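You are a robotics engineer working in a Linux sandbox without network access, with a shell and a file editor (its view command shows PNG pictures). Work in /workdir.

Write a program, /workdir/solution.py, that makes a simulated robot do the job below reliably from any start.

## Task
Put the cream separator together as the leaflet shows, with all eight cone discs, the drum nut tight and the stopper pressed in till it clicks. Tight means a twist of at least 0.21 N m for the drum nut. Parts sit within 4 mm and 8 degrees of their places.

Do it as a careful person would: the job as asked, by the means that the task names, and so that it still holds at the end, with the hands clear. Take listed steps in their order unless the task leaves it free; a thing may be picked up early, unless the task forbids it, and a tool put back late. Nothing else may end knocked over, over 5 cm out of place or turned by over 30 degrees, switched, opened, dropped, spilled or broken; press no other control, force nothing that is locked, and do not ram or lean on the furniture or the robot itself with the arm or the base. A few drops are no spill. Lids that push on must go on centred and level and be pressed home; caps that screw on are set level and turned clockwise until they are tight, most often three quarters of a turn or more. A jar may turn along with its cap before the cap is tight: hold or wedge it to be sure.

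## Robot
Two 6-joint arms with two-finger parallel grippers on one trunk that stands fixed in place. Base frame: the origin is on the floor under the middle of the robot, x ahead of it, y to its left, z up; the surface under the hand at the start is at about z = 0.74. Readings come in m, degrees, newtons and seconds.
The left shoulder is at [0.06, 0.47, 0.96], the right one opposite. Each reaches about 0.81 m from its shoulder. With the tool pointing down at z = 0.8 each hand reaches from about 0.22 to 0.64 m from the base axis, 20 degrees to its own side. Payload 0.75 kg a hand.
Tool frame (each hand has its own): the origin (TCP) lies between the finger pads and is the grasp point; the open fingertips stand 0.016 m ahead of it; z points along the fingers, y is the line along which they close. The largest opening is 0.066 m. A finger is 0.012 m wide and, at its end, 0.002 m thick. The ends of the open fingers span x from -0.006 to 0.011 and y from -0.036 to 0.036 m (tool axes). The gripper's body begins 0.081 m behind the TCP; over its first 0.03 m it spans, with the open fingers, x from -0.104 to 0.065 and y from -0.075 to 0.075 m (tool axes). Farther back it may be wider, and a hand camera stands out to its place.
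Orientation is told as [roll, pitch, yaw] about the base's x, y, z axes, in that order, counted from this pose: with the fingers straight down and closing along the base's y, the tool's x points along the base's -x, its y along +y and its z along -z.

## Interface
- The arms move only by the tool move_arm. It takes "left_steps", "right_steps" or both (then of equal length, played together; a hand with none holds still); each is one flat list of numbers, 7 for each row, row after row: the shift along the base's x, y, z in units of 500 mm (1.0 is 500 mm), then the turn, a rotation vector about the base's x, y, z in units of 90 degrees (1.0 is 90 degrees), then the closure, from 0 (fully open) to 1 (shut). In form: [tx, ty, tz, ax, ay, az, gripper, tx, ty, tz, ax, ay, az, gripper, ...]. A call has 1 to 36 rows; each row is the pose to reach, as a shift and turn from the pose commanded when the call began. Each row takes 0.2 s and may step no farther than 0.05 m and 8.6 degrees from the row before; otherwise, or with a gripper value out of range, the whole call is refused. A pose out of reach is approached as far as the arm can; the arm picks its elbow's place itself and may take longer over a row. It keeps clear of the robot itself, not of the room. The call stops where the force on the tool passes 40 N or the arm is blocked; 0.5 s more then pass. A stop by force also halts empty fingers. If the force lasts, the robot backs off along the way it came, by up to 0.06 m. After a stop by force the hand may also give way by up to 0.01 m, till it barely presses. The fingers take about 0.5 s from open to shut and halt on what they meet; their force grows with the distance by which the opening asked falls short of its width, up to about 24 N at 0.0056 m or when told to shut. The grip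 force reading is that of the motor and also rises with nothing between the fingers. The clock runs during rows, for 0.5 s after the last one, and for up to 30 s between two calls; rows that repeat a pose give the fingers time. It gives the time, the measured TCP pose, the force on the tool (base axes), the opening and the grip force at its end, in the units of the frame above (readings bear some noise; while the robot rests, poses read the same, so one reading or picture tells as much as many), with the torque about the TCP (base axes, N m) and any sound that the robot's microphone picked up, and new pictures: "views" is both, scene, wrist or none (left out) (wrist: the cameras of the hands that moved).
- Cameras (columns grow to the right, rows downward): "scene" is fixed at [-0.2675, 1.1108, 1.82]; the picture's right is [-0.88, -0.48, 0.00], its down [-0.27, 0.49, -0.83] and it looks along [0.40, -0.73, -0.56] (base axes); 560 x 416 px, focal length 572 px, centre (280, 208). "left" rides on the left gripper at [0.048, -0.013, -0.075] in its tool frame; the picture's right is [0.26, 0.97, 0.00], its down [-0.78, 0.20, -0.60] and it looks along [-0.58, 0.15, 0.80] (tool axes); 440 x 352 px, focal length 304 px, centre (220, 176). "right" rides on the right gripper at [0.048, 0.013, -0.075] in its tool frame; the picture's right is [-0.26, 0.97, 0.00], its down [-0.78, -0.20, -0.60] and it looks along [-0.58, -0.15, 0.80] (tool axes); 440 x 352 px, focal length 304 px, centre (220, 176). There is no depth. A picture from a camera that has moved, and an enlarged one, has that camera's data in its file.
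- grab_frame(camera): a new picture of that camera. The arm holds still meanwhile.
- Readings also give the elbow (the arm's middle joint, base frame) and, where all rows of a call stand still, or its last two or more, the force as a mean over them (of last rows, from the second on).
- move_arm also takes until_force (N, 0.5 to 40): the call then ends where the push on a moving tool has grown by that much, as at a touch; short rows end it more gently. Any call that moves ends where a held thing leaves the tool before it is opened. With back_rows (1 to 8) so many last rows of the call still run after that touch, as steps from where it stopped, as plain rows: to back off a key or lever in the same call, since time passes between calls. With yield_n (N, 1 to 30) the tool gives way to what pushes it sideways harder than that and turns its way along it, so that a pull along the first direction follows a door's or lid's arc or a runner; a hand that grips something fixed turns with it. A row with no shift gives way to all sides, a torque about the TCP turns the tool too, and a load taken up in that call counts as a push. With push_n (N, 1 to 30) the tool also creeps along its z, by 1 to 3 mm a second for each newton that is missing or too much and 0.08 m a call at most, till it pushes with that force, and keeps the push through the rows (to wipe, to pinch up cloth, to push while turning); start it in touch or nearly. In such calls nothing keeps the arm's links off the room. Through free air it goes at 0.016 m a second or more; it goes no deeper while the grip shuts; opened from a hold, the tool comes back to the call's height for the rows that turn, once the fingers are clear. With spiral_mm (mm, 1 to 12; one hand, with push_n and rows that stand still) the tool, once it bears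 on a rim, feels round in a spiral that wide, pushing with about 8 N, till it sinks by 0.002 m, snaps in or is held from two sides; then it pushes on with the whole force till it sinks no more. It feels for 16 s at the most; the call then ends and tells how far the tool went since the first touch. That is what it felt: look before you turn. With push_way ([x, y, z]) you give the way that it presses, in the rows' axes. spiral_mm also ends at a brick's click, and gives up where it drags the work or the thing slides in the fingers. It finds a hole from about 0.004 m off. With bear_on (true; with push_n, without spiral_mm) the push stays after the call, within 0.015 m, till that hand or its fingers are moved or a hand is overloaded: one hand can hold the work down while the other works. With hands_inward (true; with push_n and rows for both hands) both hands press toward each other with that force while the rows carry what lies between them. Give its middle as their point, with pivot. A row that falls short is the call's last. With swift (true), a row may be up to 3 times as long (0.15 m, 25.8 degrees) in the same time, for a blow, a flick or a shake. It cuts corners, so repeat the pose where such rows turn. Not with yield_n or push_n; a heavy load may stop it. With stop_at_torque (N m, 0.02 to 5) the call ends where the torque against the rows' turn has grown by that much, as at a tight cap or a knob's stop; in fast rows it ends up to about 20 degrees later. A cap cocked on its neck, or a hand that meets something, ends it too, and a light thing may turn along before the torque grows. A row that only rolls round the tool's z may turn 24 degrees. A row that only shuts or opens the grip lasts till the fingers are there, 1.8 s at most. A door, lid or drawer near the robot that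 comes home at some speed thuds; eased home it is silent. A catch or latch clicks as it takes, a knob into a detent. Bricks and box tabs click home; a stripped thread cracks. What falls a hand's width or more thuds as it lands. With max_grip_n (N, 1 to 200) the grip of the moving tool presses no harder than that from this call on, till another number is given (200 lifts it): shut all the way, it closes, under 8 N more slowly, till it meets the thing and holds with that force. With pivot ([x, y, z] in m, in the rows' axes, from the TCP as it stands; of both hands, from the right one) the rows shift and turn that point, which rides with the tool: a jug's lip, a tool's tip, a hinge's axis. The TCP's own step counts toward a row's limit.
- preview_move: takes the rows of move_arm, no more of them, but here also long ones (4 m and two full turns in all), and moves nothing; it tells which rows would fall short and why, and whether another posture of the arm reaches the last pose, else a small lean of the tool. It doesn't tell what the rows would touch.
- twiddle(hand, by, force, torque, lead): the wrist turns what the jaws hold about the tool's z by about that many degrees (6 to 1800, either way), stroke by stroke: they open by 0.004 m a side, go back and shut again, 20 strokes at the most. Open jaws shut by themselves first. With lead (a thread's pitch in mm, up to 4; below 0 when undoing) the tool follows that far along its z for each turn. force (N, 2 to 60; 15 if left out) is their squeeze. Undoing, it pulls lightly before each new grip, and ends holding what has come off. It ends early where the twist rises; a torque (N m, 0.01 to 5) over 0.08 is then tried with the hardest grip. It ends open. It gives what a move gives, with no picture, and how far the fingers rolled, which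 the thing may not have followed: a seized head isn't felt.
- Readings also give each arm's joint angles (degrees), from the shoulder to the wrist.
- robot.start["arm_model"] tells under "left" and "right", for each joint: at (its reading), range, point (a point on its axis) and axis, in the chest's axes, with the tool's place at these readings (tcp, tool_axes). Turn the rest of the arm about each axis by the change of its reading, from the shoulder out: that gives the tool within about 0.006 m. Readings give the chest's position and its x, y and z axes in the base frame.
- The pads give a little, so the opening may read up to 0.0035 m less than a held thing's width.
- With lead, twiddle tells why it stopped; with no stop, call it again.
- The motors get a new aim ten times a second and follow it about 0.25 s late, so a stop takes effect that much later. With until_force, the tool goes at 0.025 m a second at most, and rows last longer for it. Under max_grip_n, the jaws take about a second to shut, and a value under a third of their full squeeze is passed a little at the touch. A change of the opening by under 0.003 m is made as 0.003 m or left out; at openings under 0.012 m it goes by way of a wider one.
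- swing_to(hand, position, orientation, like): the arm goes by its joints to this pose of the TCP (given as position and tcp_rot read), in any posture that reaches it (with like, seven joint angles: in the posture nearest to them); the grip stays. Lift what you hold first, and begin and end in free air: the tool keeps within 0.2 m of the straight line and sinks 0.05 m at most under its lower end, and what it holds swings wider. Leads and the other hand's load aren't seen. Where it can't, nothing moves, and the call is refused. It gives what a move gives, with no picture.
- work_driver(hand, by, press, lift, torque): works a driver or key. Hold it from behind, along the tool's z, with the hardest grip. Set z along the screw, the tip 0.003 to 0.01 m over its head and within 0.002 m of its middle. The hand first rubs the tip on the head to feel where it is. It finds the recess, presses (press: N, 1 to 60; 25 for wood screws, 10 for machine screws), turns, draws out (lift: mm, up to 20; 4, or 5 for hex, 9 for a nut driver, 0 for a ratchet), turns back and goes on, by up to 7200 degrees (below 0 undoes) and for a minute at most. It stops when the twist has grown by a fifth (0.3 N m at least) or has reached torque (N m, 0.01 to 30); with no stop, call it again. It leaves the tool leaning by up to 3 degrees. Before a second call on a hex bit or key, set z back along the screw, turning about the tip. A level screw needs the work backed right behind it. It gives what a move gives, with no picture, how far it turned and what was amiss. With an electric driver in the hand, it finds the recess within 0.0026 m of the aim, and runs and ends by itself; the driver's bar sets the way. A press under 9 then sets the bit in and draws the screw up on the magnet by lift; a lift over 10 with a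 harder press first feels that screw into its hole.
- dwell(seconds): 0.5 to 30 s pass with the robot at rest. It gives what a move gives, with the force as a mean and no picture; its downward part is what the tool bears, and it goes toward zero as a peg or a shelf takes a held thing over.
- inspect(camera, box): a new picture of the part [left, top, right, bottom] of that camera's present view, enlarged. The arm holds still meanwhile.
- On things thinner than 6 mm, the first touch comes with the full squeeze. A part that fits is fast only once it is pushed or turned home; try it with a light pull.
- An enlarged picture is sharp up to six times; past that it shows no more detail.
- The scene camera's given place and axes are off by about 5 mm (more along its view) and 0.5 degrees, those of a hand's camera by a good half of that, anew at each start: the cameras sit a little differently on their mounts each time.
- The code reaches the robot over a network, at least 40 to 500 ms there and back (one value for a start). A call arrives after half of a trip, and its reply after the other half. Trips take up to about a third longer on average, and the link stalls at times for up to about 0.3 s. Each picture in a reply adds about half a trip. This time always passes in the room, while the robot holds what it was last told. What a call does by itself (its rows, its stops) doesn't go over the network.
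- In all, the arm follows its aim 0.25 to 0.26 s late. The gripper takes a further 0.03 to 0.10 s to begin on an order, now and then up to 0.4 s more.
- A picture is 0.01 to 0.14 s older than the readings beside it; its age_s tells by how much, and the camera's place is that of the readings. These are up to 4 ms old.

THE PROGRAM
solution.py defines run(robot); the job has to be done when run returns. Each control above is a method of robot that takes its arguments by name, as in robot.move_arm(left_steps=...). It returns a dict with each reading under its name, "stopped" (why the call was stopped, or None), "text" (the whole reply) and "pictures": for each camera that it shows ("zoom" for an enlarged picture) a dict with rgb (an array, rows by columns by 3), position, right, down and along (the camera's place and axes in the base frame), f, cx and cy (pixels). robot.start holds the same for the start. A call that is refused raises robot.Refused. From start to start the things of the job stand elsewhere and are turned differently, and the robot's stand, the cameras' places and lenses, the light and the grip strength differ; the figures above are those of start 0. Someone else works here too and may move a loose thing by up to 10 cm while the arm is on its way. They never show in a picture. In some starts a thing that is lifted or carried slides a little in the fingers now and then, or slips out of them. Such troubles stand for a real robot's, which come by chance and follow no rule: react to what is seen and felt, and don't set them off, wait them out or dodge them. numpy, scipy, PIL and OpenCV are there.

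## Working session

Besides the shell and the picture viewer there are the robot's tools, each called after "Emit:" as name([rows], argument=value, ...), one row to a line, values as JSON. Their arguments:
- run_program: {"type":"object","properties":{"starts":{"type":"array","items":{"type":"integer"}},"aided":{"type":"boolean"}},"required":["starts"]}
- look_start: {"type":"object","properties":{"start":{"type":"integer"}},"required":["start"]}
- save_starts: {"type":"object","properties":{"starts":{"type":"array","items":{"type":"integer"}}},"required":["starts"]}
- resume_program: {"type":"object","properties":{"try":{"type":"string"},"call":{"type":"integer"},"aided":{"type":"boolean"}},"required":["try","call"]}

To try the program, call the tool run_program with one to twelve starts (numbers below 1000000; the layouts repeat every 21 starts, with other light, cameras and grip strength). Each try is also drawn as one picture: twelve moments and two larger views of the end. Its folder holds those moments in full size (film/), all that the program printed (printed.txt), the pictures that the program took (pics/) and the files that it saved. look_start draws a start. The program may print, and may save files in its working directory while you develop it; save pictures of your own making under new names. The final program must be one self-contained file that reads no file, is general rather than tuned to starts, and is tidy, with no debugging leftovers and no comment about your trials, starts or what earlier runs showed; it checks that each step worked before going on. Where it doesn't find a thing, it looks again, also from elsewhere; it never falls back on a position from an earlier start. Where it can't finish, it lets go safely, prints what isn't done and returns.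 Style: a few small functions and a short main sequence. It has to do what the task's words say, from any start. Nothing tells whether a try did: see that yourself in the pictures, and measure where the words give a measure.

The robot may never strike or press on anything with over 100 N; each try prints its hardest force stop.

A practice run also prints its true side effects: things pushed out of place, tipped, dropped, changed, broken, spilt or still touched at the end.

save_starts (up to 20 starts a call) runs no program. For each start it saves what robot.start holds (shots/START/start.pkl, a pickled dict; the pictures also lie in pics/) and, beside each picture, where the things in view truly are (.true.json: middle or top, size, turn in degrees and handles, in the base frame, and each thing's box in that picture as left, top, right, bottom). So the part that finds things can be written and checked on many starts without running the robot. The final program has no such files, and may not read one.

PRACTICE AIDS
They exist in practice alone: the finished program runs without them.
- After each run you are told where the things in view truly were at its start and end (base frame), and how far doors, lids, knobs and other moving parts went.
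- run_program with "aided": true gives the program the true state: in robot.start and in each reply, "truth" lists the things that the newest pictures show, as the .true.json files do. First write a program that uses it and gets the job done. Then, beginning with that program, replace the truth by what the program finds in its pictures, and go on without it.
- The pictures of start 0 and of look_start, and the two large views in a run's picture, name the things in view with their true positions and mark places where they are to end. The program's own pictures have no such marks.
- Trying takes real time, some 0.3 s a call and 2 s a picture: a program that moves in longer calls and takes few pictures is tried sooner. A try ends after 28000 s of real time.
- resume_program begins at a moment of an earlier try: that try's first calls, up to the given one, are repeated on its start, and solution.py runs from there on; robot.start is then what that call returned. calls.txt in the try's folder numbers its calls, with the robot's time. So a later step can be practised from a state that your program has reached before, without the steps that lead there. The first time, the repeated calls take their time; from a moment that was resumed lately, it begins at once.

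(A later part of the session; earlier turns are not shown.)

```bash
cd /workdir; cat src/h_plan.py
```

```text
# ---------------------------------------------------------------- planning a move

@dataclass
class Place:
    """Where a part is to go: onto the axis of another. Heights are those of the part's foot over the table."""
    anchor: Thing
    seat: float
    top: float = 0          # of what it has to clear on the way there
    entry: float = 0        # where the close fit begins
    release: float = 0      # where it is let go, if the fingers do not follow it to its seat
    yaw: float = None       # of its pipe
    twist: float = 0        # by how much the hand has to turn it there
    slant: float = 0        # by how much it is tipped to go in with one edge first
    fasten: object = None   # what makes it fast

    def at(self, level):
        pose = self.anchor.pose()
        return pose[:3, 3] + pose[:3, 2] * (TABLE + level - pose[2, 3])

    def aside(self, thing):
        return np.linalg.norm(thing.place() - self.at(thing.level()))

    def has(self, thing):
        """Whether a thing is at this place, if not yet in it."""
        return self.aside(thing) < 15 * MM and self.seat - 8 * MM < thing.level() < max(self.top, self.seat) + 15 * MM

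    def seats(self, thing):
        turned = 0 if self.yaw is None else abs(wrap(thing.yaw() - self.yaw))
        return self.aside(thing) < 3.5 * MM and -8 * MM < thing.highest() - self.seat < 4.5 * MM and turned < 5 * DEG


@dataclass
class Hold:
    """How an arm takes a part to a place."""
    cost: float
    tilt: float
    side: int
    taking: float
    putting: float
    arm: Arm
    place: Place


HOVER, GAP = 22 * MM, 14 * MM
RELAY, EASY, HARD = 2, 5, 7


def headroom(kind):
    """How far over its grip the hand has its fingertips well clear of a part."""
    return kind.height - kind.grip[1] + kind.grip[2] + HOVER


def mark(point):
    return Thing("mark", frame([*point[:2], TABLE]), Filter())


def place_on(stand, kind):
    return Place(stand, kind.rest, stand.kind.height, stand.kind.height - 16 * MM * (stand.name == "peg"))


def taking_costs(bench, thing, stance=None):
    """For each arm, the costs of the holds on a thing where it is."""
    stance, points = thing.stance() if stance is None else stance, bench.points(without=thing)
    return {arm: hold_costs(arm, thing.kind, stance, headroom(thing.kind), opening(thing.kind), points)
            for arm in bench.arms}


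def putting_costs(bench, thing, place):
    """For each arm, the costs of the holds on a thing at a place."""
    kind, low, points = thing.kind, place.release or place.seat, bench.points(without=thing)
    lift, gap = max(place.top + HOVER - low, headroom(kind)), min(kind.grip[3] + 8 * MM, FULL_GAP)
    costs = {arm: hold_costs(arm, kind, frame(place.at(low)), lift, gap, points, place.slant) for arm in bench.arms}
    for cost in costs.values() if place.fasten else ():
        cost[[foot_unseen(kind, tilt) for tilt in TILTS]] = np.inf
    return {arm: np.max([np.roll(cost, shift, axis=2) for shift in range(round(place.twist / AZIMUTHS[1]) + 1)], axis=0)
            for arm, cost in costs.items()}


def cheapest(holds):
    return min(holds, key=lambda hold: hold.cost, default=Hold(np.inf, *[None] * 6))


def either_arm(taking, putting, place, pipe=None, turned=None):
    turned = turned if pipe is None else place.yaw - pipe
    return cheapest(Hold(*best_hold(taking[arm], putting[arm], turned, pipe), arm, place) for arm in taking)


def room_at(points, spot):
    """How near the points come to a spot, as seen from above."""
    return np.linalg.norm(points[:, :2] - spot[:2], axis=1).min()


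def room_along(points, start, end):
    return min(room_at(points, spot) for spot in np.linspace(start, end, 7)[1:])


def resting_places(bench, thing, count=4):
    """Free places to put a thing down: within the best reach of the right arm and, from the left side, of both arms."""
    def for_right(point):
        return abs(np.hypot(*(point - bench.right.shoulder)[:2]) - 0.42)

    def for_both(point):
        return max(np.hypot(*(point - arm.shoulder)[:2]) for arm in bench.arms)

    if thing.kind.stand and not thing.kind.slender:
        taken = [other.stand for other in bench.things if other is not thing]
        free = [(0, place_on(stand, thing.kind)) for stand in bench.named(thing.kind.stand) if stand not in taken]
    else:
        points, width = bench.points(without=thing)[::3], np.hypot(*thing.kind.skin[:, :2].T).max()
        gaps = [(room_at(points, spot) - width, spot)
                for spot in grid(np.arange(0.28, 0.57, 0.02), np.arange(-0.75, 0.35, 0.02), TABLE)]
        free = [(min(gap, 0.09), Place(mark(spot), 0)) for gap, spot in gaps if gap > 0.04]
    places = []
    for awkward in (for_right, for_both)[:1 + int(thing.place()[1] > bench.stack[0].place()[1])]:
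        wanted = len(places) + count
        for _, place in sorted(free, key=lambda option: awkward(option[1].at(0)) - 2 * option[0]):
            if len(places) < wanted and all(np.linalg.norm(place.at(0) - other.at(0)) > 0.05 for other in places):
                places.append(place)
    return places


def lying_place(bench, thing, hold):
    """A pose for the held stopper to lie in and be easily taken up again, and the hold's tilt once it has swivelled into it."""
    def cost(arm, lying, tilt):
        joints = arm.joints_for(on_lying(lying, kind, tilt))
        return strain(joints) + crowding(*room(arm, joints, opening(kind), points))

    kind, points, options = thing.kind, bench.points(), []
    for place, yaw in itertools.product(resting_places(bench, thing), AZIMUTHS):
        lying = frame(place.at(0), turn(yaw * Z)) @ kind.fallen()
        again = sum(min(cost(bench.right, lying, tilt * DEG), HARD) for tilt in (-48, 38, 50))
        for tilt in np.clip(hold.tilt + np.array([56, -56]) * DEG, -90 * DEG, 90 * DEG):
            options.append((cost(hold.arm, lying, tilt) + again, lying, tilt))
    least, lying, tilt = min(options, key=lambda option: option[0], default=(np.inf, None, None))
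    if least == np.inf:
        raise Trouble(f"there is no room to lay the {thing.name} down")
    return lying, tilt


def relay(bench, later, thing, place):
    """The best hold for putting a thing down where it can be taken on to its place when the bench is as it is later."""
    pipe, holds = None if place.yaw is None else thing.yaw(), []
    taking, putting = taking_costs(bench, thing), putting_costs(later, thing, place)
    if thing.kind.slender:
        hold = either_arm(taking, taking, Place(mark(thing.place()), 0))
        return dataclasses.replace(hold, cost=hold.cost + RELAY + HARD)
    for stop in resting_places(bench, thing):
        resting, retaking = putting_costs(bench, thing, stop), taking_costs(later, thing, frame(stop.at(stop.seat)))
        for stop.yaw in [None] if pipe is None else AZIMUTHS:
            holds.append(either_arm(taking, resting, dataclasses.replace(stop), pipe))
            holds[-1].cost += RELAY + either_arm(retaking, putting, place, stop.yaw).cost
    return cheapest(holds)


def plan(bench, thing, place):
    """The best hold for taking a thing to its place or, if there is no easy one, to a place on the way there."""
    pipe, turned = None if place.yaw is None else thing.yaw(), 0 if place.has(thing) else None
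    direct = either_arm(taking_costs(bench, thing), putting_costs(bench, thing, place), place, pipe, turned)
    return direct if direct.cost < RELAY + 0.5 else cheapest([direct, relay(bench, bench, thing, place)])


def longest_stroke(bench, thing, place):
    """The hold with which an arm can turn a thing in its place furthest clockwise, and that angle."""
    options = []
    for arm, costs in putting_costs(bench, thing, dataclasses.replace(place, twist=0)).items():
        for (i, tilt), (k, azimuth) in itertools.product(enumerate(TILTS), enumerate(AZIMUTHS)):
            worst = np.maximum.accumulate(costs[i, 0, (k - np.arange(18)) % len(AZIMUTHS)])[3:]
            total = worst + 3 * abs(tilt) + 6 / AZIMUTHS[3:18]
            options.append((Hold(total.min(), tilt, 1, azimuth, azimuth, arm, place), AZIMUTHS[3 + total.argmin()]))
    return min(options, key=lambda option: option[0].cost)


def free_pushes(points, thing, radius):
    """Where a rod begins, the direction and the length of each push for which the table has room."""
    for direction, length in itertools.product(map(heading, AZIMUTHS), np.array([25, 40, 55]) * MM):
        centre, way = thing.place(), length * direction
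        start = centre - (radius + GAP) * direction
        if ((centre + way)[0] < max(centre[0], 0.68) and room_along(points, centre, centre + way) > thing.kind.radius + 3 * MM
                and room_along(points, start - 0.2 * way, start + way) > 10 * MM):
            yield start, direction, length


def handy_spots(points, benches, thing):
    """Free spots at which a thing can be taken on one of these benches, the nearest first."""
    for shift in sorted(grid(*[np.arange(-0.14, 0.15, 0.02)] * 2, 0), key=np.linalg.norm)[1:]:
        spot = thing.place() + shift
        if spot[0] < max(thing.place()[0], 0.68) and room_at(points, spot) > thing.kind.radius + 3 * MM:
            if any(costs.min() < EASY for bench in benches for costs in taking_costs(bench, thing, frame(spot)).values()):
                yield spot


def strokes(bench, rod, taking, start, end, level, top):
    """Pairs of holds on a rod for both ends of a stroke; on the way it may turn and lean a little more or less."""
    def costs(point, slant):
        place = Place(mark(point), level, top, slant=slant)
        return place, putting_costs(bench, rod, place)

    direction = unit(end - start)
    firsts = [costs(start - slant * (top - level + 6 * MM) * direction, slant) for slant in AZIMUTHS[:4]]
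    lasts, swing = [costs(end, slant) for slant in AZIMUTHS[:4]], np.abs(np.cos(AZIMUTHS - bearing(direction)))
    for (here, first), (there, last), turned in itertools.product(firsts, lasts, range(-2, 3)):
        if abs(here.slant - there.slant) < 15 * DEG:
            both = {arm: np.maximum(first[arm], np.roll(last[arm], -turned, axis=2)) + swing for arm in first}
            hold = either_arm(taking, both, here)
            hold.cost += 3 * here.slant + 2 * abs(here.slant - there.slant) + 0.3 * abs(turned)
            yield hold, dataclasses.replace(hold, place=there, putting=hold.putting + turned * AZIMUTHS[1])


def plan_push(bench, later, thing, rod):
    """The holds on a rod at both ends of the best push of a thing towards a spot where it can be taken."""
    def remainder(goal):
        return min((np.linalg.norm(spot - goal) + 50 * MM * (room_along(points, goal, spot) < thing.kind.radius)
                    for spot in spots), default=np.inf) / MM

    widening, rise = np.diff(thing.kind.profile, axis=0).T
    radius, level = thing.kind.profile[np.argmax(rise * (widening == 0))]
    points, taking, best = bench.points(without=thing), taking_costs(bench, rod), (cheapest([]), None)
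    spots = list(itertools.islice(handy_spots(points, {bench, later}, thing), 12))
    rated = [(remainder(thing.place() + length * direction), start, start + (length + GAP - 6 * MM) * direction)
             for start, direction, length in free_pushes(points, thing, radius)]
    for cost, start, end in sorted(rated, key=lambda push: push[0]):
        if cost < min(best[0].cost - 6, remainder(thing.place())):
            for first, last in strokes(bench, rod, taking, start, end, level + 6 * MM, thing.kind.height):
                first.cost += cost
                best = min(best, (first, last), key=lambda pair: pair[0].cost)
    return best
```

```bash
cd /workdir; cat src/i_work.py src/j_job.py
```

```text
# ---------------------------------------------------------------- handling

STAGE, TIGHT = 12 * MM, 0.27
PECKS = [0 * X] * 2 + [radius * MM * heading(2.4 * i) for i, radius in enumerate(np.linspace(1, 3, 10))]


def grasp(thing, hold, shift=0 * Z, turned=0.0):
    """The tool's pose for taking a thing, or shifted from there and turned clockwise round it."""
    pose = thing.stance() @ hand_on(thing.kind, hold.tilt, hold.side, hold.taking - turned)
    return nudged(pose, shift + digging(pose, opening(thing.kind)) * Z)


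def line_up(bench, thing, hold):
    """The line along which the hand comes and goes.

    It is upright or, where that is crowded, runs along the fingers, which may also come a little more from the side.
    """
    def cost(way, swerve):
        stops = [arm.joints_for(grasp(thing, hold, part * headroom(kind) * way, swerve)) for part in (0, 0.5, 1)]
        return sum(strain(joints) + crowding(*room(arm, joints, opening(kind), points)) for joints in stops)

    arm, kind, points = hold.arm, thing.kind, bench.points(without=thing)
    if thing.stand or hold.place.has(thing):
        return Z
    along = Z - np.tan(np.clip(hold.tilt, -60 * DEG, 60 * DEG)) * heading(hold.taking)
    way, swerve = min(itertools.product((Z, along), (0, 4 * DEG, -4 * DEG)),
                      key=lambda option: cost(*option) + 4 * (option[0] is along) + 4 * bool(option[1]))
    hold.taking -= swerve
    return way


def confirm(bench, thing, arm, shift):
    if not bench.look(arm, thing, shift, (0.5, 0.5, 3)):
        raise Trouble(f"the {thing.name} is not where it was")


def close_on(bench, thing, hold):
    """Brings the open fingers, which are about a thing, to their exact place and shuts them."""
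    arm, width = hold.arm, thing.kind.grip[3]
    confirm(bench, thing, arm, (2, 2, 0.5))
    pose = grasp(thing, hold)
    arm.settle(pose, (PAD, 0, TIP), 1 * MM, 0.8 * MM)
    arm.grip(0)
    if abs(arm.gap - width + 1.2 * MM) > min(3 * MM, 0.45 * width):
        raise Trouble(f"the fingers missed the {thing.name}")
    off, wobble = inverse(pose) @ arm.tool(), np.minimum(thing.kind.wobble, 1)
    squared = pose @ frame(off[:3, 3] * [1, 0, 1], turn(turn_between(np.eye(3), off) * (wobble == 1)))
    thing.suppose(inverse(squared) @ thing.pose(), (0.7, 0.5, 0.7), wobble, arm)


def take(bench, thing, hold):
    """Grips a thing."""
    arm, kind, way = hold.arm, thing.kind, line_up(bench, thing, hold)
    arm.grip(FULL_GAP)
    bench.go(arm, arm.joints_for(grasp(thing, hold, headroom(kind) * way)))
    arm.retreat = way
    confirm(bench, thing, arm, (4, 4, 0.5))
    arm.closure = 1 - opening(kind) / FULL_GAP
    for height in (headroom(kind) - HOVER + 5 * MM, 0):
        arm.straight(grasp(thing, hold, height * way), step=8 * MM)
        arm.settle(grasp(thing, hold, height * way), (PAD, 0, TIP), 1 * MM, 2 * MM)
    close_on(bench, thing, hold)


def measure_held(bench, thing, hold):
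    if hold.arm.gap < 0.4 * thing.kind.grip[3]:
        raise Trouble(f"the {thing.name} has slipped out")
    if not foot_unseen(thing.kind, hold.tilt):
        bench.look(hold.arm, thing, (1.5, 0.6, 2.5), thing.kind.wobble)


def tool_for(thing, hold, level, offset=0 * X):
    """The tool's pose that has the held thing upright over its place, with the foot at this level."""
    local = thing.local()
    rotation = hand_on(thing.kind, hold.tilt, hold.side, hold.putting)[:3, :3]
    rotation = turn(np.cross(rotation @ local[:3, 2], Z)) @ rotation
    if hold.place.yaw is not None:
        rotation = turn((hold.place.yaw - bearing(rotation @ local[:3, 0])) * Z) @ rotation
    rotation = turn(hold.place.slant * heading(hold.putting - np.pi / 2)) @ rotation
    return frame(hold.place.at(level) + offset - rotation @ local[:3, 3], rotation)


def twist(thing, hold, angle, level, **options):
    """Turns the held thing clockwise about its axis, aiming its foot at a level."""
    path, rows = [], max(round(abs(angle) / (6 * DEG)), 1)
    for _ in range(rows):
        hold.putting -= angle / rows
        path.append(hold.arm.joints_for(tool_for(thing, hold, level)))
    hold.arm.play(path, touching=True, **options)


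def descend(thing, hold, goal, offset=0 * X, press=0.0):
    """Lets a held thing down to a level in short stages, or till it catches."""
    arm = hold.arm
    while thing.level() > goal + 2 * MM:
        arm.settle(tool_for(thing, hold, thing.level(), offset), thing.local()[:3, 3], upward=3 * MM, tries=2)
        level = thing.level()
        aim = max(level - STAGE, goal - press)
        arm.straight(tool_for(thing, hold, aim, offset), step=4 * MM)
        if level - thing.level() < 0.3 * (level - aim):
            return


def bring(bench, thing, hold):
    """Lifts a gripped thing and carries it to just over where its close fit begins."""
    arm, place = hold.arm, hold.place
    if place.has(thing):
        arm.straight(tool_for(thing, hold, thing.highest() + 1 * MM + thing.kind.radius * place.slant), step=3 * MM)
        return
    around = [other.level() + other.kind.height for other in bench.things
              if other is not thing and np.linalg.norm((other.place() - thing.place())[:2]) < 0.03]
    arm.rise(arm.tool()[2, 3] + max([thing.level(), *around]) - thing.level() + HOVER)
    thing.stand = None
    measure_held(bench, thing, hold)
    bench.go(arm, arm.joints_for(tool_for(thing, hold, place.top + HOVER)))
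    measure_held(bench, thing, hold)
    arm.straight(tool_for(thing, hold, place.top + 7 * MM + 0.5 * thing.kind.radius * place.slant), step=6 * MM)
    descend(thing, hold, max(place.entry, place.seat) + 6 * MM)


def lower(bench, thing, hold):
    """Lets a held thing down into its place. Where it catches, it is lifted a little and tried again just beside."""
    arm, place = hold.arm, hold.place
    goal, mouth, level = place.release or place.seat, max(place.entry, place.seat), thing.level()
    level = max(level - 2 * MM, mouth + 4 * MM) if level > mouth - 2 * MM else level
    for offset in PECKS:
        measure_held(bench, thing, hold)
        arm.settle(tool_for(thing, hold, level, offset), thing.local()[:3, 3], 0.5 * MM, 2 * MM, tries=6)
        slack = arm.slack.copy()
        descend(thing, hold, goal, offset, (1 if place.release else 4) * MM)
        if place.twist and not place.fasten:
            find_key(thing, hold)
        arm.ease()
        measure_held(bench, thing, hold)
        if thing.highest() < goal + 4.5 * MM:
            return
        level, arm.slack = thing.highest() + 4 * MM, slack
        for touching in (True, False, False):
            if thing.highest() < level - 1.5 * MM:
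                arm.straight(tool_for(thing, hold, level + 2 * MM, offset), step=4 * MM, touching=touching)
    raise Trouble(f"the {thing.name} does not go into its place")


def feel(thing, hold, offset):
    """Lets the stopper, which swivels in the fingers under a push, down into the tube or only lightly onto its rim."""
    arm, goal, levels = hold.arm, hold.place.release, [np.inf, thing.level()]
    for aim in np.arange(levels[1] - 6 * MM, goal - 10 * MM, -3 * MM):
        arm.straight(tool_for(thing, hold, aim, offset), step=3 * MM, touching=True)
        levels.append(thing.level())
        if levels[-1] < goal + 2 * MM or levels[-3] - levels[-1] < 1.5 * MM:
            return


def insert(bench, thing, hold):
    """Lets the stopper into the bowl's tube. It is measured beside the tube, with whose rims its shiny foot would blend."""
    arm, place, offsets = hold.arm, hold.place, iter(PECKS)
    arm.clicked = False
    while thing.level() > place.release + 4.5 * MM:
        offset = next(offsets, None)
        if offset is None:
            raise Trouble("the stopper does not go into the bowl")
        arm.straight(tool_for(thing, hold, place.entry + 15 * MM), step=4 * MM, touching=True)
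        arm.straight(tool_for(thing, hold, place.entry + 35 * MM, -35 * MM * heading(hold.putting)))
        measure_held(bench, thing, hold)
        arm.straight(tool_for(thing, hold, place.entry + 18 * MM, offset), step=6 * MM)
        bench.look(arm, thing, (0.2, 0.2, 0.2), (0.2, 0.2, 0.2))
        descend(thing, hold, place.entry + 5 * MM, offset)
        arm.settle(tool_for(thing, hold, place.entry + 4 * MM, offset), thing.local()[:3, 3], 0.5 * MM, 2 * MM, tries=6)
        feel(thing, hold, offset)


def nest(bench, thing, hold):
    """Dips the ring's low edge into the drum base and brings it close to the wall, so that the rest can follow."""
    arm, place, uphill = hold.arm, hold.place, heading(hold.putting)
    for shift, level in ((3, place.entry + 3 * MM), (2, place.release), (-1, place.release)):
        measure_held(bench, thing, hold)
        pose = tool_for(thing, hold, level, shift * MM * uphill)
        if shift > 0:
            arm.straight(pose, step=3 * MM)
        arm.settle(pose, thing.local()[:3, 3], 0.5 * MM, 1 * MM)


def tuck(bench, thing, place):
    """Wipes the ring's high side off the wall of the drum base and down, with the shut fingertips."""
    arm, kind, high = bench.right, thing.kind, bearing(-thing.pose()[:3, 2])
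    stance = frame(place.at(place.release - 3 * MM))
    costs = hold_costs(arm, kind, stance, HOVER, 0, bench.points(without=thing))
    costs += 20 * wrap(AZIMUTHS + np.array([[90], [-90]]) * DEG - high) ** 2
    i, j, k = np.unravel_index(costs.argmin(), costs.shape)
    hand, outward = hand_on(kind, TILTS[i], (1, -1)[j], AZIMUTHS[k]), heading(AZIMUTHS[k] + (90, -90)[j] * DEG)
    try:
        arm.grip(0)
        bench.go(arm, arm.joints_for(nudged(stance @ hand, 25 * MM * Z)))
        bench.look(arm, thing, (1, 1, 1), (2, 2, 1))
        for shift, height in ((6.5, 7), (6.5, 0), (-2, 0), (-2, -5)):
            pose = frame(place.at(place.release + (height - 3) * MM) + shift * MM * outward) @ hand
            arm.straight(pose, step=3 * MM, touching=height <= 0)
            if height > 0:
                arm.settle(pose, (PAD, 0, TIP))
    except Trouble as trouble:
        print(trouble)
    arm.ease()
    arm.rise(TABLE + place.top + HOVER)
    arm.grip(FULL_GAP)
    expect(thing, place)
    if not bench.inspect(thing):
        bench.search(thing)


def find_key(thing, hold):
    """Turns the drum base on the square spindle till it drops."""
    start, seat = hold.putting, hold.place.seat
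    while thing.level() > seat + 4 * MM and start - hold.putting < hold.place.twist:
        twist(thing, hold, 16 * DEG, seat)
    if thing.level() > seat + 4 * MM:
        twist(thing, hold, hold.putting - start, hold.place.top + 4 * MM)
    elif hold.putting != start:
        twist(thing, hold, -8 * DEG, seat - 5 * MM)


def regrip(bench, thing, hold):
    """Opens the fingers on the nut, turns them back to where a stroke begins and grips it anew."""
    arm, level = hold.arm, thing.level()
    turned = (hold.taking - bearing(arm.tool()[:3, 1]) + 100 * DEG) % (2 * np.pi) - 10 * DEG
    hold.putting = hold.taking - turned
    arm.straight(tool_for(thing, hold, level + 0.5 * MM), touching=True)
    thing.suppose(frame(thing.place()), (0.5, 0.5, 0.5))
    arm.grip(opening(thing.kind))
    parts = easing(abs(turned) / (7 * DEG))
    arm.play([arm.joints_for(grasp(thing, hold, 2 * MM * Z, (1 - part) * turned)) for part in parts])
    arm.settle(grasp(thing, hold, 0.5 * MM * Z), (PAD, 0, TIP), 1.5 * MM, 1.5 * MM, tries=2)
    close_on(bench, thing, hold)
    hold.putting = hold.taking


def tighten(bench, thing, hold):
    """Starts the nut on its thread and screws it down, till it stops the hand twice or the fingers long only slip on it."""
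    place, stops, slipped = hold.place, 0, 0
    twist(thing, hold, place.twist, thing.level() - 3 * MM, stop_at_torque=TIGHT)
    let_go(hold.arm, thing, thing.level() + thing.kind.height)
    thing.suppose(frame(thing.place()), (1, 1, 1))
    best, stroke = longest_stroke(bench, thing, place)
    vars(hold).update(vars(best))
    take(bench, thing, hold)
    for _ in range(int(4500 * DEG / stroke)):
        level = thing.level()
        twist(thing, hold, stroke, max(level - 2 * MM, place.seat - 1 * MM), stop_at_torque=TIGHT)
        stops += bool(hold.arm.reply["stopped"]) and level < place.seat + 2.5 * MM
        slipped += stroke * (level < place.seat + 1 * MM)
        if stops == 2 or slipped > 1100 * DEG:
            return
        regrip(bench, thing, hold)
    raise Trouble("the drum nut does not get tight")


def press(bench, thing, hold):
    """Pushes the stopper down till it clicks: in the fingers or, if they slip on it, with their tips on its knob."""
    arm, top = hold.arm, thing.kind.height * Z
    pose = tool_for(thing, hold, hold.place.seat)
    if arm.bear_down(pose, thing.local()[:3, 3]):
        return
    let_go(arm, thing, hold.place.seat + thing.kind.height - 10 * MM)
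    expect(thing, hold.place)
    if bench.look(arm, thing, (1, 1, 1), (5, 5, 1)) and thing.lean() < 5 * DEG:
        tip = np.array([PAD + 4 * MM * np.sign(hold.tilt), 0, TIP])
        pose[:3, 3] += apply(thing.pose(), top) - apply(pose, tip)
        arm.grip(8 * MM)
        arm.straight(nudged(pose, 3 * MM * Z), step=4 * MM)
        arm.settle(nudged(pose, 3 * MM * Z), tip)
        if arm.bear_down(pose, tip):
            return
    raise Trouble("the stopper does not click")


def let_go(arm, thing, level):
    """Opens the fingers a little and lifts them to a level before they open fully."""
    arm.ease()
    if arm.closure == 1:
        arm.grip(min(arm.gap + 10 * MM, FULL_GAP))
    thing.suppose(thing.pose(), (0.5, 0.5, 0.5), (0.3, 0.3, 2))
    arm.rise(TABLE + level + 35 * MM)
    arm.grip(FULL_GAP)


def lay_down(bench, thing, hold):
    """Lays the held stopper on the table: slanted onto its foot, and then over, so that it swivels in the fingers."""
    arm = hold.arm
    arm.ease()
    arm.rise(arm.tool()[2, 3] + 2 * HOVER)
    lying, tilt = lying_place(bench, thing, hold)
    end, along = on_lying(lying, thing.kind, tilt), thing.kind.grip[1] * lying[:3, 2]
    arc = [nudged(end, turn(-part * abs(tilt - hold.tilt) * lying[:3, 1]) @ along - along) for part in 1 - easing(14)]
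    bench.go(arm, arm.joints_for(nudged(arc[0], HOVER * Z)))
    arm.straight(arc[0], step=5 * MM)
    arm.play([arm.joints_for(pose) for pose in arc])
    arm.settle(end, pinch(thing.kind), 3 * MM)
    let_go(arm, thing, 2 * thing.kind.radius)
    thing.suppose(lying, (3, 3, 0.5))


def put(bench, thing, hold):
    """Carries a gripped thing to its place, sets it in and lets go. The stopper is laid down if it is not to be pressed in."""
    place = hold.place
    if thing.kind.slender and not place.fasten:
        return lay_down(bench, thing, hold)
    bring(bench, thing, hold)
    (nest if place.slant else insert if thing.kind.slender else lower)(bench, thing, hold)
    if place.fasten:
        place.fasten(bench, thing, hold)
    let_go(hold.arm, thing, max(place.top, place.seat + thing.kind.height))
    expect(thing, place)


def expect(thing, place):
    thing.suppose(frame(place.at(place.seat), turn(thing.yaw() * Z)), (0.5, 0.5, 0.5), (0.3, 0.3, 2))
    thing.stand = place.anchor if place.anchor.name == thing.kind.stand else None


def way_back(thing, hold):
    """The hold that returns a thing to where it is now."""
    place = place_on(thing.stand, thing.kind) if thing.stand else Place(mark(thing.place()), thing.level(), thing.level())
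    return dataclasses.replace(hold, place=place, putting=hold.taking)


def break_off(bench, thing, hold, back):
    """Frees the hand after a mishap, setting down what it still holds, and guesses where that leaves the thing."""
    arm = hold.arm
    if thing.holder and arm.gap > 0.4 * thing.kind.grip[3] and (thing.kind.slender or not hold.place.has(thing)):
        with contextlib.suppress(Trouble):
            return put(bench, thing, back)
    let_go(arm, thing, max(arm.tool()[2, 3] - TABLE + 20 * MM, thing.level() + thing.kind.height))
    below = [place for place in (hold.place, back.place) if place.aside(thing) < 30 * MM]
    expect(thing, [*below, Place(mark(thing.place()), 0)][0])


def move(bench, thing, hold, work=None):
    """Takes a thing to the hold's place, or works with it and puts it back, and tells whether that went as planned.

    Either way the hands are empty afterwards, and the thing has been seen where it then is.
    """
    back, done = way_back(thing, hold), False
    try:
        take(bench, thing, hold)
        if work:
            bring(bench, thing, hold)
            work()
        put(bench, thing, back if work else hold)
        done = True
    except Trouble as trouble:
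        print(trouble)
        break_off(bench, thing, hold, back)
    seat, seen = thing.level(), bench.inspect(thing)
    sunk = not done and thing.level() < seat - 2.3 * MM and not (hold.place.fasten and hold.place.has(thing))
    if not seen or sunk or (thing.stand and thing.lean() > 7 * DEG):
        bench.search(thing)
    return done


def push(bench, later, thing):
    """Pushes a thing that no hand can get at along the table, with the stopper as a rod."""
    def stroke():
        arm, level, way = hold.arm, hold.place.seat, end.place.at(0) - hold.place.at(0)
        arm.settle(tool_for(rod, hold, level), rod.local()[:3, 3], upward=1 * MM)
        arm.straight(tool_for(rod, end, level), step=3 * MM)
        thing.suppose(nudged(thing.pose(), way - (GAP - 6 * MM) * unit(way)), (3, 3, 0.5))
        arm.straight(tool_for(rod, end, level, -6 * MM * unit(way)), step=3 * MM)
        arm.straight(tool_for(rod, end, end.place.top + HOVER, -6 * MM * unit(way)))

    rod = bench.named("stopper")[0]
    if rod is thing:
        return False
    hold, end = plan_push(bench, later, thing, rod)
    if hold.cost == np.inf:
        return False
    move(bench, rod, hold, stroke)
    if not bench.inspect(thing, (6, 6, 0.5), (0.3, 0.3, 10)):
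        bench.search(thing)
    return True


# ---------------------------------------------------------------- the job

@dataclass
class Step:
    """A step of the leaflet, in mm over the table and degrees from the crank's side; the fields are those of a place."""
    name: str
    onto: str
    entry: float
    seat: float
    release: float = 0
    yaw: float = None
    twist: float = 0
    slant: float = 0
    fasten: object = None

    def part(self, bench):
        return min(bench.named(self.name), key=lambda part: np.linalg.norm(part.place() - bench.right.shoulder))

    def place(self, bench):
        anchor = next(part for part in bench.stack if part.name == self.onto)
        top = max(part.level() + part.kind.height for part in bench.stack)
        yaw = None if self.yaw is None else bench.stack[0].yaw() + self.yaw * DEG
        return Place(anchor, self.seat * MM, top, self.entry * MM, self.release * MM, yaw, self.twist * DEG,
                     self.slant * DEG, self.fasten)


DRUM = [Step("drum base", "housing", 122, 110.3, twist=108),
        Step("sealing ring", "drum base", 143, 118, 133.5, slant=20),
        Step("disc carrier", "drum base", 192, 118),
        *[Step("cone disc", "drum base", 163, 122 + 4 * i, max(138, 128 + 4 * i)) for i in range(8)],
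        Step("necked disc", "drum base", 163, 154),
        Step("drum hood", "drum base", 135, 122),
        Step("drum nut", "drum base", 206, 197.5, 203, twist=72, fasten=tighten)]
COVERS = [Step("skim milk spout", "housing", 125, 114, yaw=125),
          Step("cream spout", "skim milk spout", 194, 186, yaw=-125),
          Step("float chamber", "cream spout", 219, 211.7),
          Step("float", "float chamber", 236, 224, 236),
          Step("bowl", "float chamber", 253, 246.3),
          Step("stopper", "bowl", 275, 259, 263.5, fasten=press)]


def foreseen(bench, steps):
    """The bench as it will be after these steps."""
    later = copy.copy(bench)
    for step in steps:
        part, place = step.part(later), step.place(later)
        seated = Thing(step.name, frame(place.at(place.seat), turn((place.yaw or 0) * Z)), Filter())
        later.things, later.stack = [seated, *(thing for thing in later.things if thing is not part)], [*later.stack, seated]
    return later


def make_way(bench, steps, bearable):
    """Moves those parts to better places that would be hard to bring once the stack has grown."""
    for index, step in enumerate(steps):
        thing = step.part(bench)
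        for _ in range(0 if thing.kind.stand else 6):
            later = foreseen(bench, steps[:index])
            waiting = plan(later, thing, step.place(later)).cost
            if waiting < bearable:
                break
            hold = relay(bench, later, thing, step.place(later))
            if hold.cost < min(waiting, 2 * HARD):
                move(bench, thing, hold)
            elif waiting < 2 * HARD or not push(bench, later, thing):
                break


def assemble(bench, step):
    """Puts a part in its place, and goes on till it is seen to sit there."""
    for thing in [thing for thing in bench.things if thing.missed and thing not in bench.stack]:
        if not bench.inspect(thing):
            bench.search(thing)
    thing, place, fast = step.part(bench), step.place(bench), not step.fasten
    for _ in range(8):
        hold = plan(bench, thing, place)
        if place.slant and place.has(thing) and thing.level() < place.release - 5 * MM:
            tuck(bench, thing, place)
        elif hold.cost < np.inf:
            fast |= move(bench, thing, hold) and hold.place is place
        elif not place.has(thing) and not push(bench, bench, thing):
            break
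        if fast and (place.seats(thing) or place.has(thing) and (step.fasten or hold.cost == np.inf)):
            bench.stack.append(thing)
            return
    raise Trouble(f"the {thing.name} is not in its place")


def run(robot):
    bench = Bench(robot)
    try:
        bench.survey()
        make_way(bench, DRUM + COVERS, 2 * HARD - 3)
        for step in DRUM:
            assemble(bench, step)
        make_way(bench, COVERS, EASY)
        for step in COVERS:
            assemble(bench, step)
    except Trouble as trouble:
        print("Not finished:", trouble)
    bench.park()
```

```bash
cd /workdir; cat dev/wrap.py dev/r1.py dev/evl.py; cat /tmp/t7.py; cat dev/sum.sh dev/ev.sh dev/seg.sh
```

```text
# ---- development wrapper
import pickle,time,os,sys,io
np.set_printoptions(precision=1,suppress=True,linewidth=200)
_L=open('log.txt','w');_N=[0];_T0=time.time();_VIEWS=[];_B=[None];_SEEN=set()
def log(*a): print(f'[{_N[0]}]',*a,file=_L,flush=True)
TN={'necked top disc':'necked disc','milk float':'float','milk tank':'bowl','tank stopper':'stopper'}
class _Robot:
    def __init__(s,r): s.r=r;s.start=r.start;s.Refused=r.Refused
    def __getattr__(s,n):
        f=getattr(s.r,n)
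        def g(**k):
            _N[0]+=1
            try: rep=f(**k)
            except Exception as e:
                log('REFUSED',n,e);raise
            if k.get('push_n'): log('PUSH',k['push_n'],rep['right_position'],rep['right_ft_force'],rep['right_finger_gap'],[t['foot_top_z'] for t in rep.get('truth',[]) if 'stopper' in t['name']])
            if rep.get('stopped'): log('STOPPED',rep['stopped'])
            for key in rep:
                if 'sound' in key or 'heard' in key: log('SOUND',rep[key])
            t=' | '.join(l for l in rep['text'].split('\n') if l and not l.startswith(('left_','right_','chest','time_s','truth','picture','right joints','left joints')))
            if t not in _SEEN or any(w in t for w in('click','thud','crack','short')): _SEEN.add(t);log('TEXT',t[:400])
            return rep
        return g
class _P(pickle.Pickler):
    def persistent_id(s,o):
        if isinstance(o,_Robot): return ('robot',)
        if isinstance(o,Kind): return ('kind',[n for n,k in KINDS.items() if k is o][0])
        if isinstance(o,type) and o.__name__ in('Bench','Arm','Thing','Filter','Hold','Step','Place','View','Fit'): return ('cls',o.__name__)
    def reducer_override(s,o):
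        if type(o).__name__ in('Bench','Arm','Thing','Filter','Hold','Step','Place','View','Fit'):
            d=dict(o.__dict__)
            if 'reply' in d: d['reply']={k:v for k,v in d['reply'].items() if k!='pictures'}
            return object.__new__,(type(o),),d
        return NotImplemented
def _load(f,robot):
    class U(pickle.Unpickler):
        def persistent_load(s,p): return robot if p[0]=='robot' else KINDS[p[1]] if p[0]=='kind' else globals()[p[1]]
    r=U(open(f,'rb')).load()
    for t in r[0].things: t.__dict__.setdefault('missed',False)
    for a in r[0].arms: a.__dict__.setdefault('retreat',Z);a.__dict__.setdefault('clicked',False);a.__dict__.setdefault('commanded',a.aim)
    return r
def checkpoint(bench,tag,extra=None):
    pickle.dump(_SAG,open('sag.pkl','wb'))
    _P(open(f'ck_{tag}.pkl','wb')).dump((bench,_N[0],extra));log('CHECKPOINT',tag,f'{time.time()-_T0:.0f}s')
def _draw(view,things,scale=2):
    im=cv2.resize(view.rgb[...,::-1],None,fx=scale,fy=scale,interpolation=cv2.INTER_CUBIC).copy()
    for t in things:
        if not t.kind.rims or not view.faces(t): continue
        P,_=view.outline(t,things)
        for u in view.project(P,view.camera())[::2]: cv2.circle(im,tuple(int(x) for x in np.round(((u+.5)*scale-.5)*16)),28 if t.holder else 18,(255,255,0) if t.holder else (0,255,0),-1,cv2.LINE_AA,4)
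    return im
def _wrap(cls,name):
    def deco(w):
        f=getattr(cls,name) if cls else globals()[name]
        g=lambda *a,**k: w(f,*a,**k)
        if cls: setattr(cls,name,g)
        else: globals()[name]=g
    return deco
def _tilt(R): return np.array([R[0,2],R[1,2]])/DEG
def _rel(bench,t):
    p=t.pose();return f'{t.name} rel {((p[:3,3]-[*bench.stack[0].place()[:2],TABLE])/MM).round(1)} lean {_tilt(p).round(1)}' if bench.stack else ''
@_wrap(Bench,'measure')
def _(f,b,view,thing,*a,**k):
    fit=f(b,view,thing,*a,**k);_VIEWS.append((thing,fit));return fit
_CUR=[None]
@_wrap(Bench,'picture')
def _(f,b,arm):
    v=f(b,arm);_LV[0]=v
    if DRAW and _CUR[0]: _P(open(f'v_{_N[0]:04d}.pkl','wb')).dump((b,arm,arm.reply['pictures'][arm.name],*_CUR[0]))
    return v
_LV=[None]
@_wrap(Bench,'look')
def _(f,b,arm,thing,*a,**k):
    _VIEWS.clear();_CUR[0]=(thing,a);p0=thing.local();ok=f(b,arm,thing,*a,**k);_CUR[0]=None;view=_LV[0];fit=Fit(view,thing,b.things)
    ch=np.concatenate([thing.local()[:3,3]-p0[:3,3],turn_between(p0,thing.local())])
    log('  look',arm.name[0],'held' if thing.holder else 'free','' if ok else 'BAD',f'sup {fit.support:.2f}/{fit.size:.0f} ch',(ch*[1e3,1e3,1e3,57,57,57]).round(1),_rel(b,thing),'|',' '.join(f'{t.name.split()[-1][:4]}:{x.support:.2f}/{x.size:.0f}/{x.surprise:.0f}' for t,x in _VIEWS if x.size>100 and not x.good(.5)))
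    tr=arm.reply.get('truth')
    if tr:
        c=[t for t in tr if TN.get(t['name'],t['name'])==thing.name]
        if c:
            t=min(c,key=lambda t:np.linalg.norm(t['centre']-thing.place()-thing.kind.height/2*Z));log('     truth',t['centre'],t['foot_top_z'],'yaw',t['yaw'],'tilt',t['tilt'],'est',(thing.place()+thing.pose()[:3,2]*thing.kind.height/2).round(4).tolist(),round(thing.yaw()/DEG))
    if DRAW: cv2.imwrite(f'look_{_N[0]:04d}.jpg',_draw(view,b.things),[1,88])
    return ok
def print(*a,**k):
    if k.get('file') or _L is sys.stdout: return __import__('builtins').print(*a,**k)
    log('TROUBLE',*a)
@_wrap(Bench,'search')
def _(f,b,t): log(' SEARCH',t.name,t.place().round(3).tolist());r=f(b,t);log(' FOUND',t.name,t.place().round(3).tolist());return r
@_wrap(Bench,'likeness')
def _(f,b,t,place,*a):
    r=f(b,t,place,*a)
    if b.stack and r[0]>.27: log('  likeness',r[1][:3,3].round(3).tolist(),round(np.degrees(np.arccos(min(r[1][2,2],1)))),round(r[0],2),a[-1])
    return r
@_wrap(None,'move')
def _(f,b,t,h,*a):
    log(' MOVE',t.name,t.place().round(3).tolist(),h.arm.name,f'cost {h.cost:.1f} tilt {h.tilt/DEG:.0f} side {h.side} az {h.taking/DEG:.0f} {h.putting/DEG:.0f} to {h.place.anchor.name} {h.place.anchor.place()[:2].round(3).tolist()}');r=f(b,t,h,*a)
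    log(' MOVED',r,_rel(b,t),f'yaw {(t.yaw()-b.stack[0].yaw())/DEG:.0f} aside {h.place.aside(t)/MM:.1f} over {(t.highest()-h.place.seat)/MM:.1f}');return r
@_wrap(Arm,'settle')
def _(f,arm,pose,point=(0,0,0),*a,**k):
    e=lambda: (apply(arm.tool(),np.array(point))-apply(pose,np.array(point)))/MM
    e0=e();n=_N[0];r=f(arm,pose,point,*a,**k);log('  settle',e0,'->',e(),'rot',turn_between(pose,arm.tool())/DEG,'calls',_N[0]-n,'F',arm.reply[arm.name+'_ft_force']);return r
@_wrap(Arm,'straight')
def _(f,arm,pose,*a,**k):
    r=f(arm,pose,*a,**k);log('  straight to z',round((pose[2,3]-TABLE)/MM,1),'err',(arm.tool()[:3,3]-pose[:3,3])/MM,'F',arm.reply[arm.name+'_ft_force'],'gap',round(arm.gap/MM,1),_held(arm));return r
@_wrap(Arm,'bear_down')
def _(f,arm,pose,point):
    s0=arm.send
    def send(*a,**k):
        r=s0(*a,**k);log('   PRESS at',(apply(arm.tool(),point)-apply(pose,point))/MM,'rot',turn_between(pose,arm.tool())/DEG,'F',arm.reply[arm.name+'_ft_force'],'gap',round(arm.gap/MM,1));return r
    arm.send=send
    try: return f(arm,pose,point)
    finally: del arm.send
@_wrap(Arm,'grip')
def _(f,arm,gap,*a,**k):
    p=arm.tool()[:3,3];r=f(arm,gap,*a,**k);log('  grip',round(gap/MM,1),'->',round(arm.gap/MM,1),arm.reply[arm.name+'_finger_force'],'moved',(arm.tool()[:3,3]-p)/MM);return r
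@_wrap(Bench,'go')
def _(f,b,arm,goal,*a,**k):
    t=time.time();r=f(b,arm,goal,*a,**k);log('  go',arm.name,(goal/DEG).round(),'err',(arm.tool()[:3,3]-arm.tool(goal)[:3,3])/MM,f'{time.time()-t:.1f}s');return r
def _held(arm):
    return ' '.join(f'foot {t.level()/MM:.1f}' for t in (_B[0].things if _B[0] else []) if t.holder is arm)
@_wrap(None,'twist')
def _(f,thing,hold,*a,**k):
    r=f(thing,hold,*a,**k);arm=hold.arm;log('  twist az',round(hold.putting/DEG),'got',round(bearing(-arm.tool()[:3,0])/DEG),_held(arm),'F',arm.reply[arm.name+'_ft_force'],'M',arm.reply[arm.name+'_moment']);return r
_SAG=[]
@_wrap(Arm,'play')
def _(f,arm,path,*a,**k):
    j0=arm.joints;r=f(arm,path,*a,**k);_SAG.append((arm.name,arm.aim,arm.joints,path[-1]-path[max(-4,-len(path))],path[-1]-j0));return r
STEPS=DRUM+COVERS
def devstart(robot):
    robot=_Robot(robot)
    if RESUME:
        bench,_N[0],extra=_load(RESUME,robot)
        pass
    else: bench,extra=Bench(robot),None
    _B[0]=bench
    return bench,extra
@_wrap(Bench,'tour')
def _(f,b,arm,*a):
    vs=f(b,arm,*a);_TOUR.extend((arm.name,v.joints,v.pic) for v in vs);pickle.dump((arm.robot.start,_TOUR),open('tour.pkl','wb'));return vs
_TOUR=[]
@_wrap(View,'__init__')
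def _(f,v,arm,picture): f(v,arm,picture);v.pic=picture
@_wrap(None,'lay_down')
def _(f,b,t,h):
    log(' MOVE laydown');r=f(b,t,h);log(' MOVED laydown',t.middle().round(3).tolist(),_tilt(t.pose()));return r
@_wrap(None,'feel')
def _(f,t,h,o):
    f(t,h,o);log(' MOVE peck',round(t.level()/MM,1))
def run(robot):
    bench,first=devstart(robot)
    try:
        if first is None:
            bench.survey();first=FIRST
            for t in bench.things: log(t.name,t.place().round(4).tolist(),round(bearing(t.pose()[:3,0])/DEG))
        for i in range(first,LAST):
            checkpoint(bench,i,i);log('STEP',i,STEPS[i].name)
            if i in (0,14): make_way(bench,*((COVERS,EASY) if i else (STEPS,2*HARD-3)))
            assemble(bench,STEPS[i])
        checkpoint(bench,LAST,LAST);log('ALL DONE')
    except Trouble as e: log('GAVE UP',e)
    bench.park()
# re-runs the post-placement looks of aided runs with variants and compares with the truth
exec(open('/workdir/dev/ld.py').read())
import re
log=lambda *a:0
def cases(pat):
    for d in sorted(glob.glob('/workdir/runs/'+pat)):
        L=open(d+'/log.txt').read().split('\n')
        for i,l in enumerate(L):
            if 'MOVED' in l and 'truth' in L[i-1] and ' look ' in L[i-2]:
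                n=int(re.match(r'\[(\d+)\]',l)[1]);m=re.search(r'truth (\[.*?\]) (\[.*?\]) yaw \S+ tilt (\S+)',L[i-1])
                yield d,n,np.array(eval(m[1])),eval(m[2]),float(m[3])
def relook(d,n):
    b,arm,pic,thing,a=_load(f'{d}/v_{n:04d}.pkl',None)
    b.picture=lambda arm: View(arm,pic)
    ok=b.look(arm,thing,*a);return b,thing,ok
exec(open('/workdir/dev/evl.py').read())
import inspect as I
src0=''.join(open(f).read() for f in ['/workdir/src/e_vision.py'])
a=src0.index('def seek');b_=src0.index('@functools.cache\ndef peaks');base=src0[a:b_]
def variant(k):
    s=base.replace("return likeness * (1 - 0.004 * SCATTER[index] @ SCATTER[index]), index, fit",f"off = np.linalg.solve(thing.play(shift, spin), np.concatenate([axes.T @ (fit.end() - start)[:3, 3], axes.T @ turn_between(start, fit.end())]))\n        return likeness * (1 - {k} * (1 - 1 / (1 + off[:5] @ off[:5] / 3))), index, fit").replace("    axes = thing.holder","    start = thing.pose()\n    axes = thing.holder")
    exec(s if k else base,globals())
out=[]
C=list(cases(sys.argv[1]))
for d,n,c,zz,tilt in C:
    row=[]
    for k in (0,.15,.3):
        variant(k);b,t,ok=relook(d,n)
        if t.level()<.1: break
        row.append(((apply(t.pose(),t.kind.height/2*Z)[2]-c[2])/MM,t.lean()/DEG,ok))
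    if row: print(d[-7:],n,t.name.replace(' ','_'),f'tilt {tilt:.0f}',' | '.join(f'{e:5.1f} {l:4.1f}{"" if ok else " BAD"}' for e,l,ok in row),flush=True)
#!/bin/bash
# sum.sh tries... : only the unusual events
for t in "$@"; do echo "== $t"; /workdir/dev/ev.sh $t 135 | awk '/ MOVE /{k=$3" "$4; if($0~/MOVE peck/){print;next}; if($0~/cone disc/){if($0~/0\.8[5-9][0-9]*\] /)print;next}; if($0~/to mark/&&$0!~/stopper/)next; if(k==last||$0~/cost ([5-9]|[1-9][0-9])\./)print; last=k;next} /MOVED True/{next} /likeness/{next} {print}' | cut -c1-125; done
#!/bin/bash
# ev.sh try [width] : events
grep -E "TROUBLE|GAVE|SEARCH|FOUND|STOPPED|SOUND|ALL DONE|MOVE|BAD|TUCK|thud|likeness" /workdir/runs/$1/log.txt | sed -e 's/  */ /g' -e 's/\[ /[/g' -e 's/; the commanded.*//' | cut -c1-${2:-150}
#!/bin/bash
# seg.sh try from to [width] [exclude]
awk -F'[][]' -v a=$2 -v b=$3 '$2>=a && $2<=b' /workdir/runs/$1/log.txt | grep -vE "TEXT|${5:-zzzz}" | sed -e 's/  */ /g' -e 's/\[ /[/g' -e 's/ \]/]/g' -e 's/; the commanded.*//' | cut -c1-${4:-160}
```

```bash
cd /workdir; cp -r src /tmp/src_bak9; cat dev/ld.py; sed -i 's/    b.picture=lambda arm: View(arm,pic)/    def P(arm):\n        _LV[0]=View(arm,pic);return _LV[0]\n    b.picture=P/' dev/evl.py; time timeout 550 python3 /tmp/t7.py '051*' 2>&1 | awk '{ok=1; for(i=1;i<=NF;i++){}; print}' > /tmp/t7.out; wc -l /tmp/t7.out; awk '{a=$6;b=$9;c=$12; if(a*a>2.5||b*b>2.5||c*c>2.5) print}' /tmp/t7.out
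```

```text
import glob,os,sys
os.chdir('/tmp')
src=''.join(open(f).read() for f in sorted(glob.glob('/workdir/src/*.py')))+'\nDRAW=False;LAST=0;RESUME=None\n'+open('/workdir/dev/wrap.py').read().replace("_L=open('log.txt','w')","_L=sys.stdout")
exec(src,globals())
def ld(run,name): return _load(glob.glob(f'/workdir/runs/{run}*/{name}.pkl')[0],None)
103 /tmp/t7.out
start68 107 drum_base tilt 0   2.6  0.2 |   2.6  0.2 |   2.6  0.2
start68 228 cone_disc tilt 0   2.2  0.1 |   2.2  0.1 |   2.2  0.1
start68 288 cone_disc tilt 0   2.5  0.3 |   2.5  0.3 |   2.5  0.3
start68 324 cone_disc tilt 0   2.4  0.4 |   2.4  0.4 |   2.4  0.4
start70 111 drum_base tilt 0   4.1  0.2 |   4.1  0.2 |   4.1  0.2
start70 213 disc_carrier tilt 0   4.2  0.6 |   4.2  0.6 |   4.2  0.6
start70 261 disc_carrier tilt 0   7.9  1.1 |   7.9  1.1 |   7.9  1.1
start70 301 disc_carrier tilt 0  10.0  0.1 |  10.0  0.1 |  10.0  0.1
start70 355 disc_carrier tilt 0  10.0  0.3 |  10.0  0.3 |  10.0  0.3
start70 439 disc_carrier tilt 0   2.1  0.8 |   2.1  0.8 |   2.1  0.8
start70 477 cone_disc tilt 0   2.4  0.3 |   2.4  0.3 |   2.4  0.3
start70 523 cone_disc tilt 0   2.7  0.3 |   2.7  0.3 |   2.7  0.3
start70 567 cone_disc tilt 0   1.9  0.2 |   1.9  0.2 |   1.9  0.2
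start70 611 cone_disc tilt 0   1.7  0.3 |   1.7  0.3 |   1.7  0.3
start70 730 cone_disc tilt 0   2.3  0.1 |   2.3  0.1 |   2.3  0.1
start70 817 cone_disc tilt 0   1.8  1.0 |   1.8  1.0 |   1.8  1.0
start70 993 necked_disc tilt 0   2.6  0.6 |   2.6  0.6 |   2.6  0.6
start70 1465 float tilt 0  -1.8  1.1 |  -1.8  1.1 |  -1.8  1.1
start71 84 drum_base tilt 0   3.7  0.5 |   3.7  0.5 |   3.3  0.3
start71 173 disc_carrier tilt 0   2.8  1.0 |   2.8  1.0 |   2.8  1.0
start71 238 cone_disc tilt 0   1.6  0.5 |   1.6  0.5 |   1.6  0.5
start71 284 cone_disc tilt 0   2.0  0.2 |   2.0  0.2 |   2.0  0.2
start71 322 cone_disc tilt 0   2.8  0.7 |   2.8  0.7 |   2.8  0.7
start71 363 cone_disc tilt 0   1.9  1.0 |   1.9  1.0 |   1.9  1.0
start72 88 drum_base tilt 0   3.1  0.6 |   3.1  0.5 |   3.0  0.6
start72 215 cone_disc tilt 0   2.2  0.4 |   2.2  0.4 |   2.2  0.4
start72 249 cone_disc tilt 0   2.8  0.3 |   2.8  0.3 |   2.8  0.3
start72 280 cone_disc tilt 0   2.2  0.3 |   2.2  0.3 |   2.2  0.3
start72 316 cone_disc tilt 0   1.7  0.6 |   1.8  0.3 |   1.8  0.3
start72 598 cone_disc tilt 0   2.9  0.3 |   2.9  0.3 |   2.9  0.3
start72 636 necked_disc tilt 0   1.6  0.8 |   1.6  0.8 |   1.6  0.8
start74 80 drum_base tilt 0   1.6  0.1 |   1.6  0.1 |   1.6  0.1
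start74 340 cone_disc tilt 0   1.8  0.6 |   1.8  0.6 |   1.8  0.6
start76 433 cone_disc tilt 0   4.0  0.0 |   4.0  0.0 |   4.0  0.0
real	1m46.725s
user	2m24.553s
sys	0m1.022s
```

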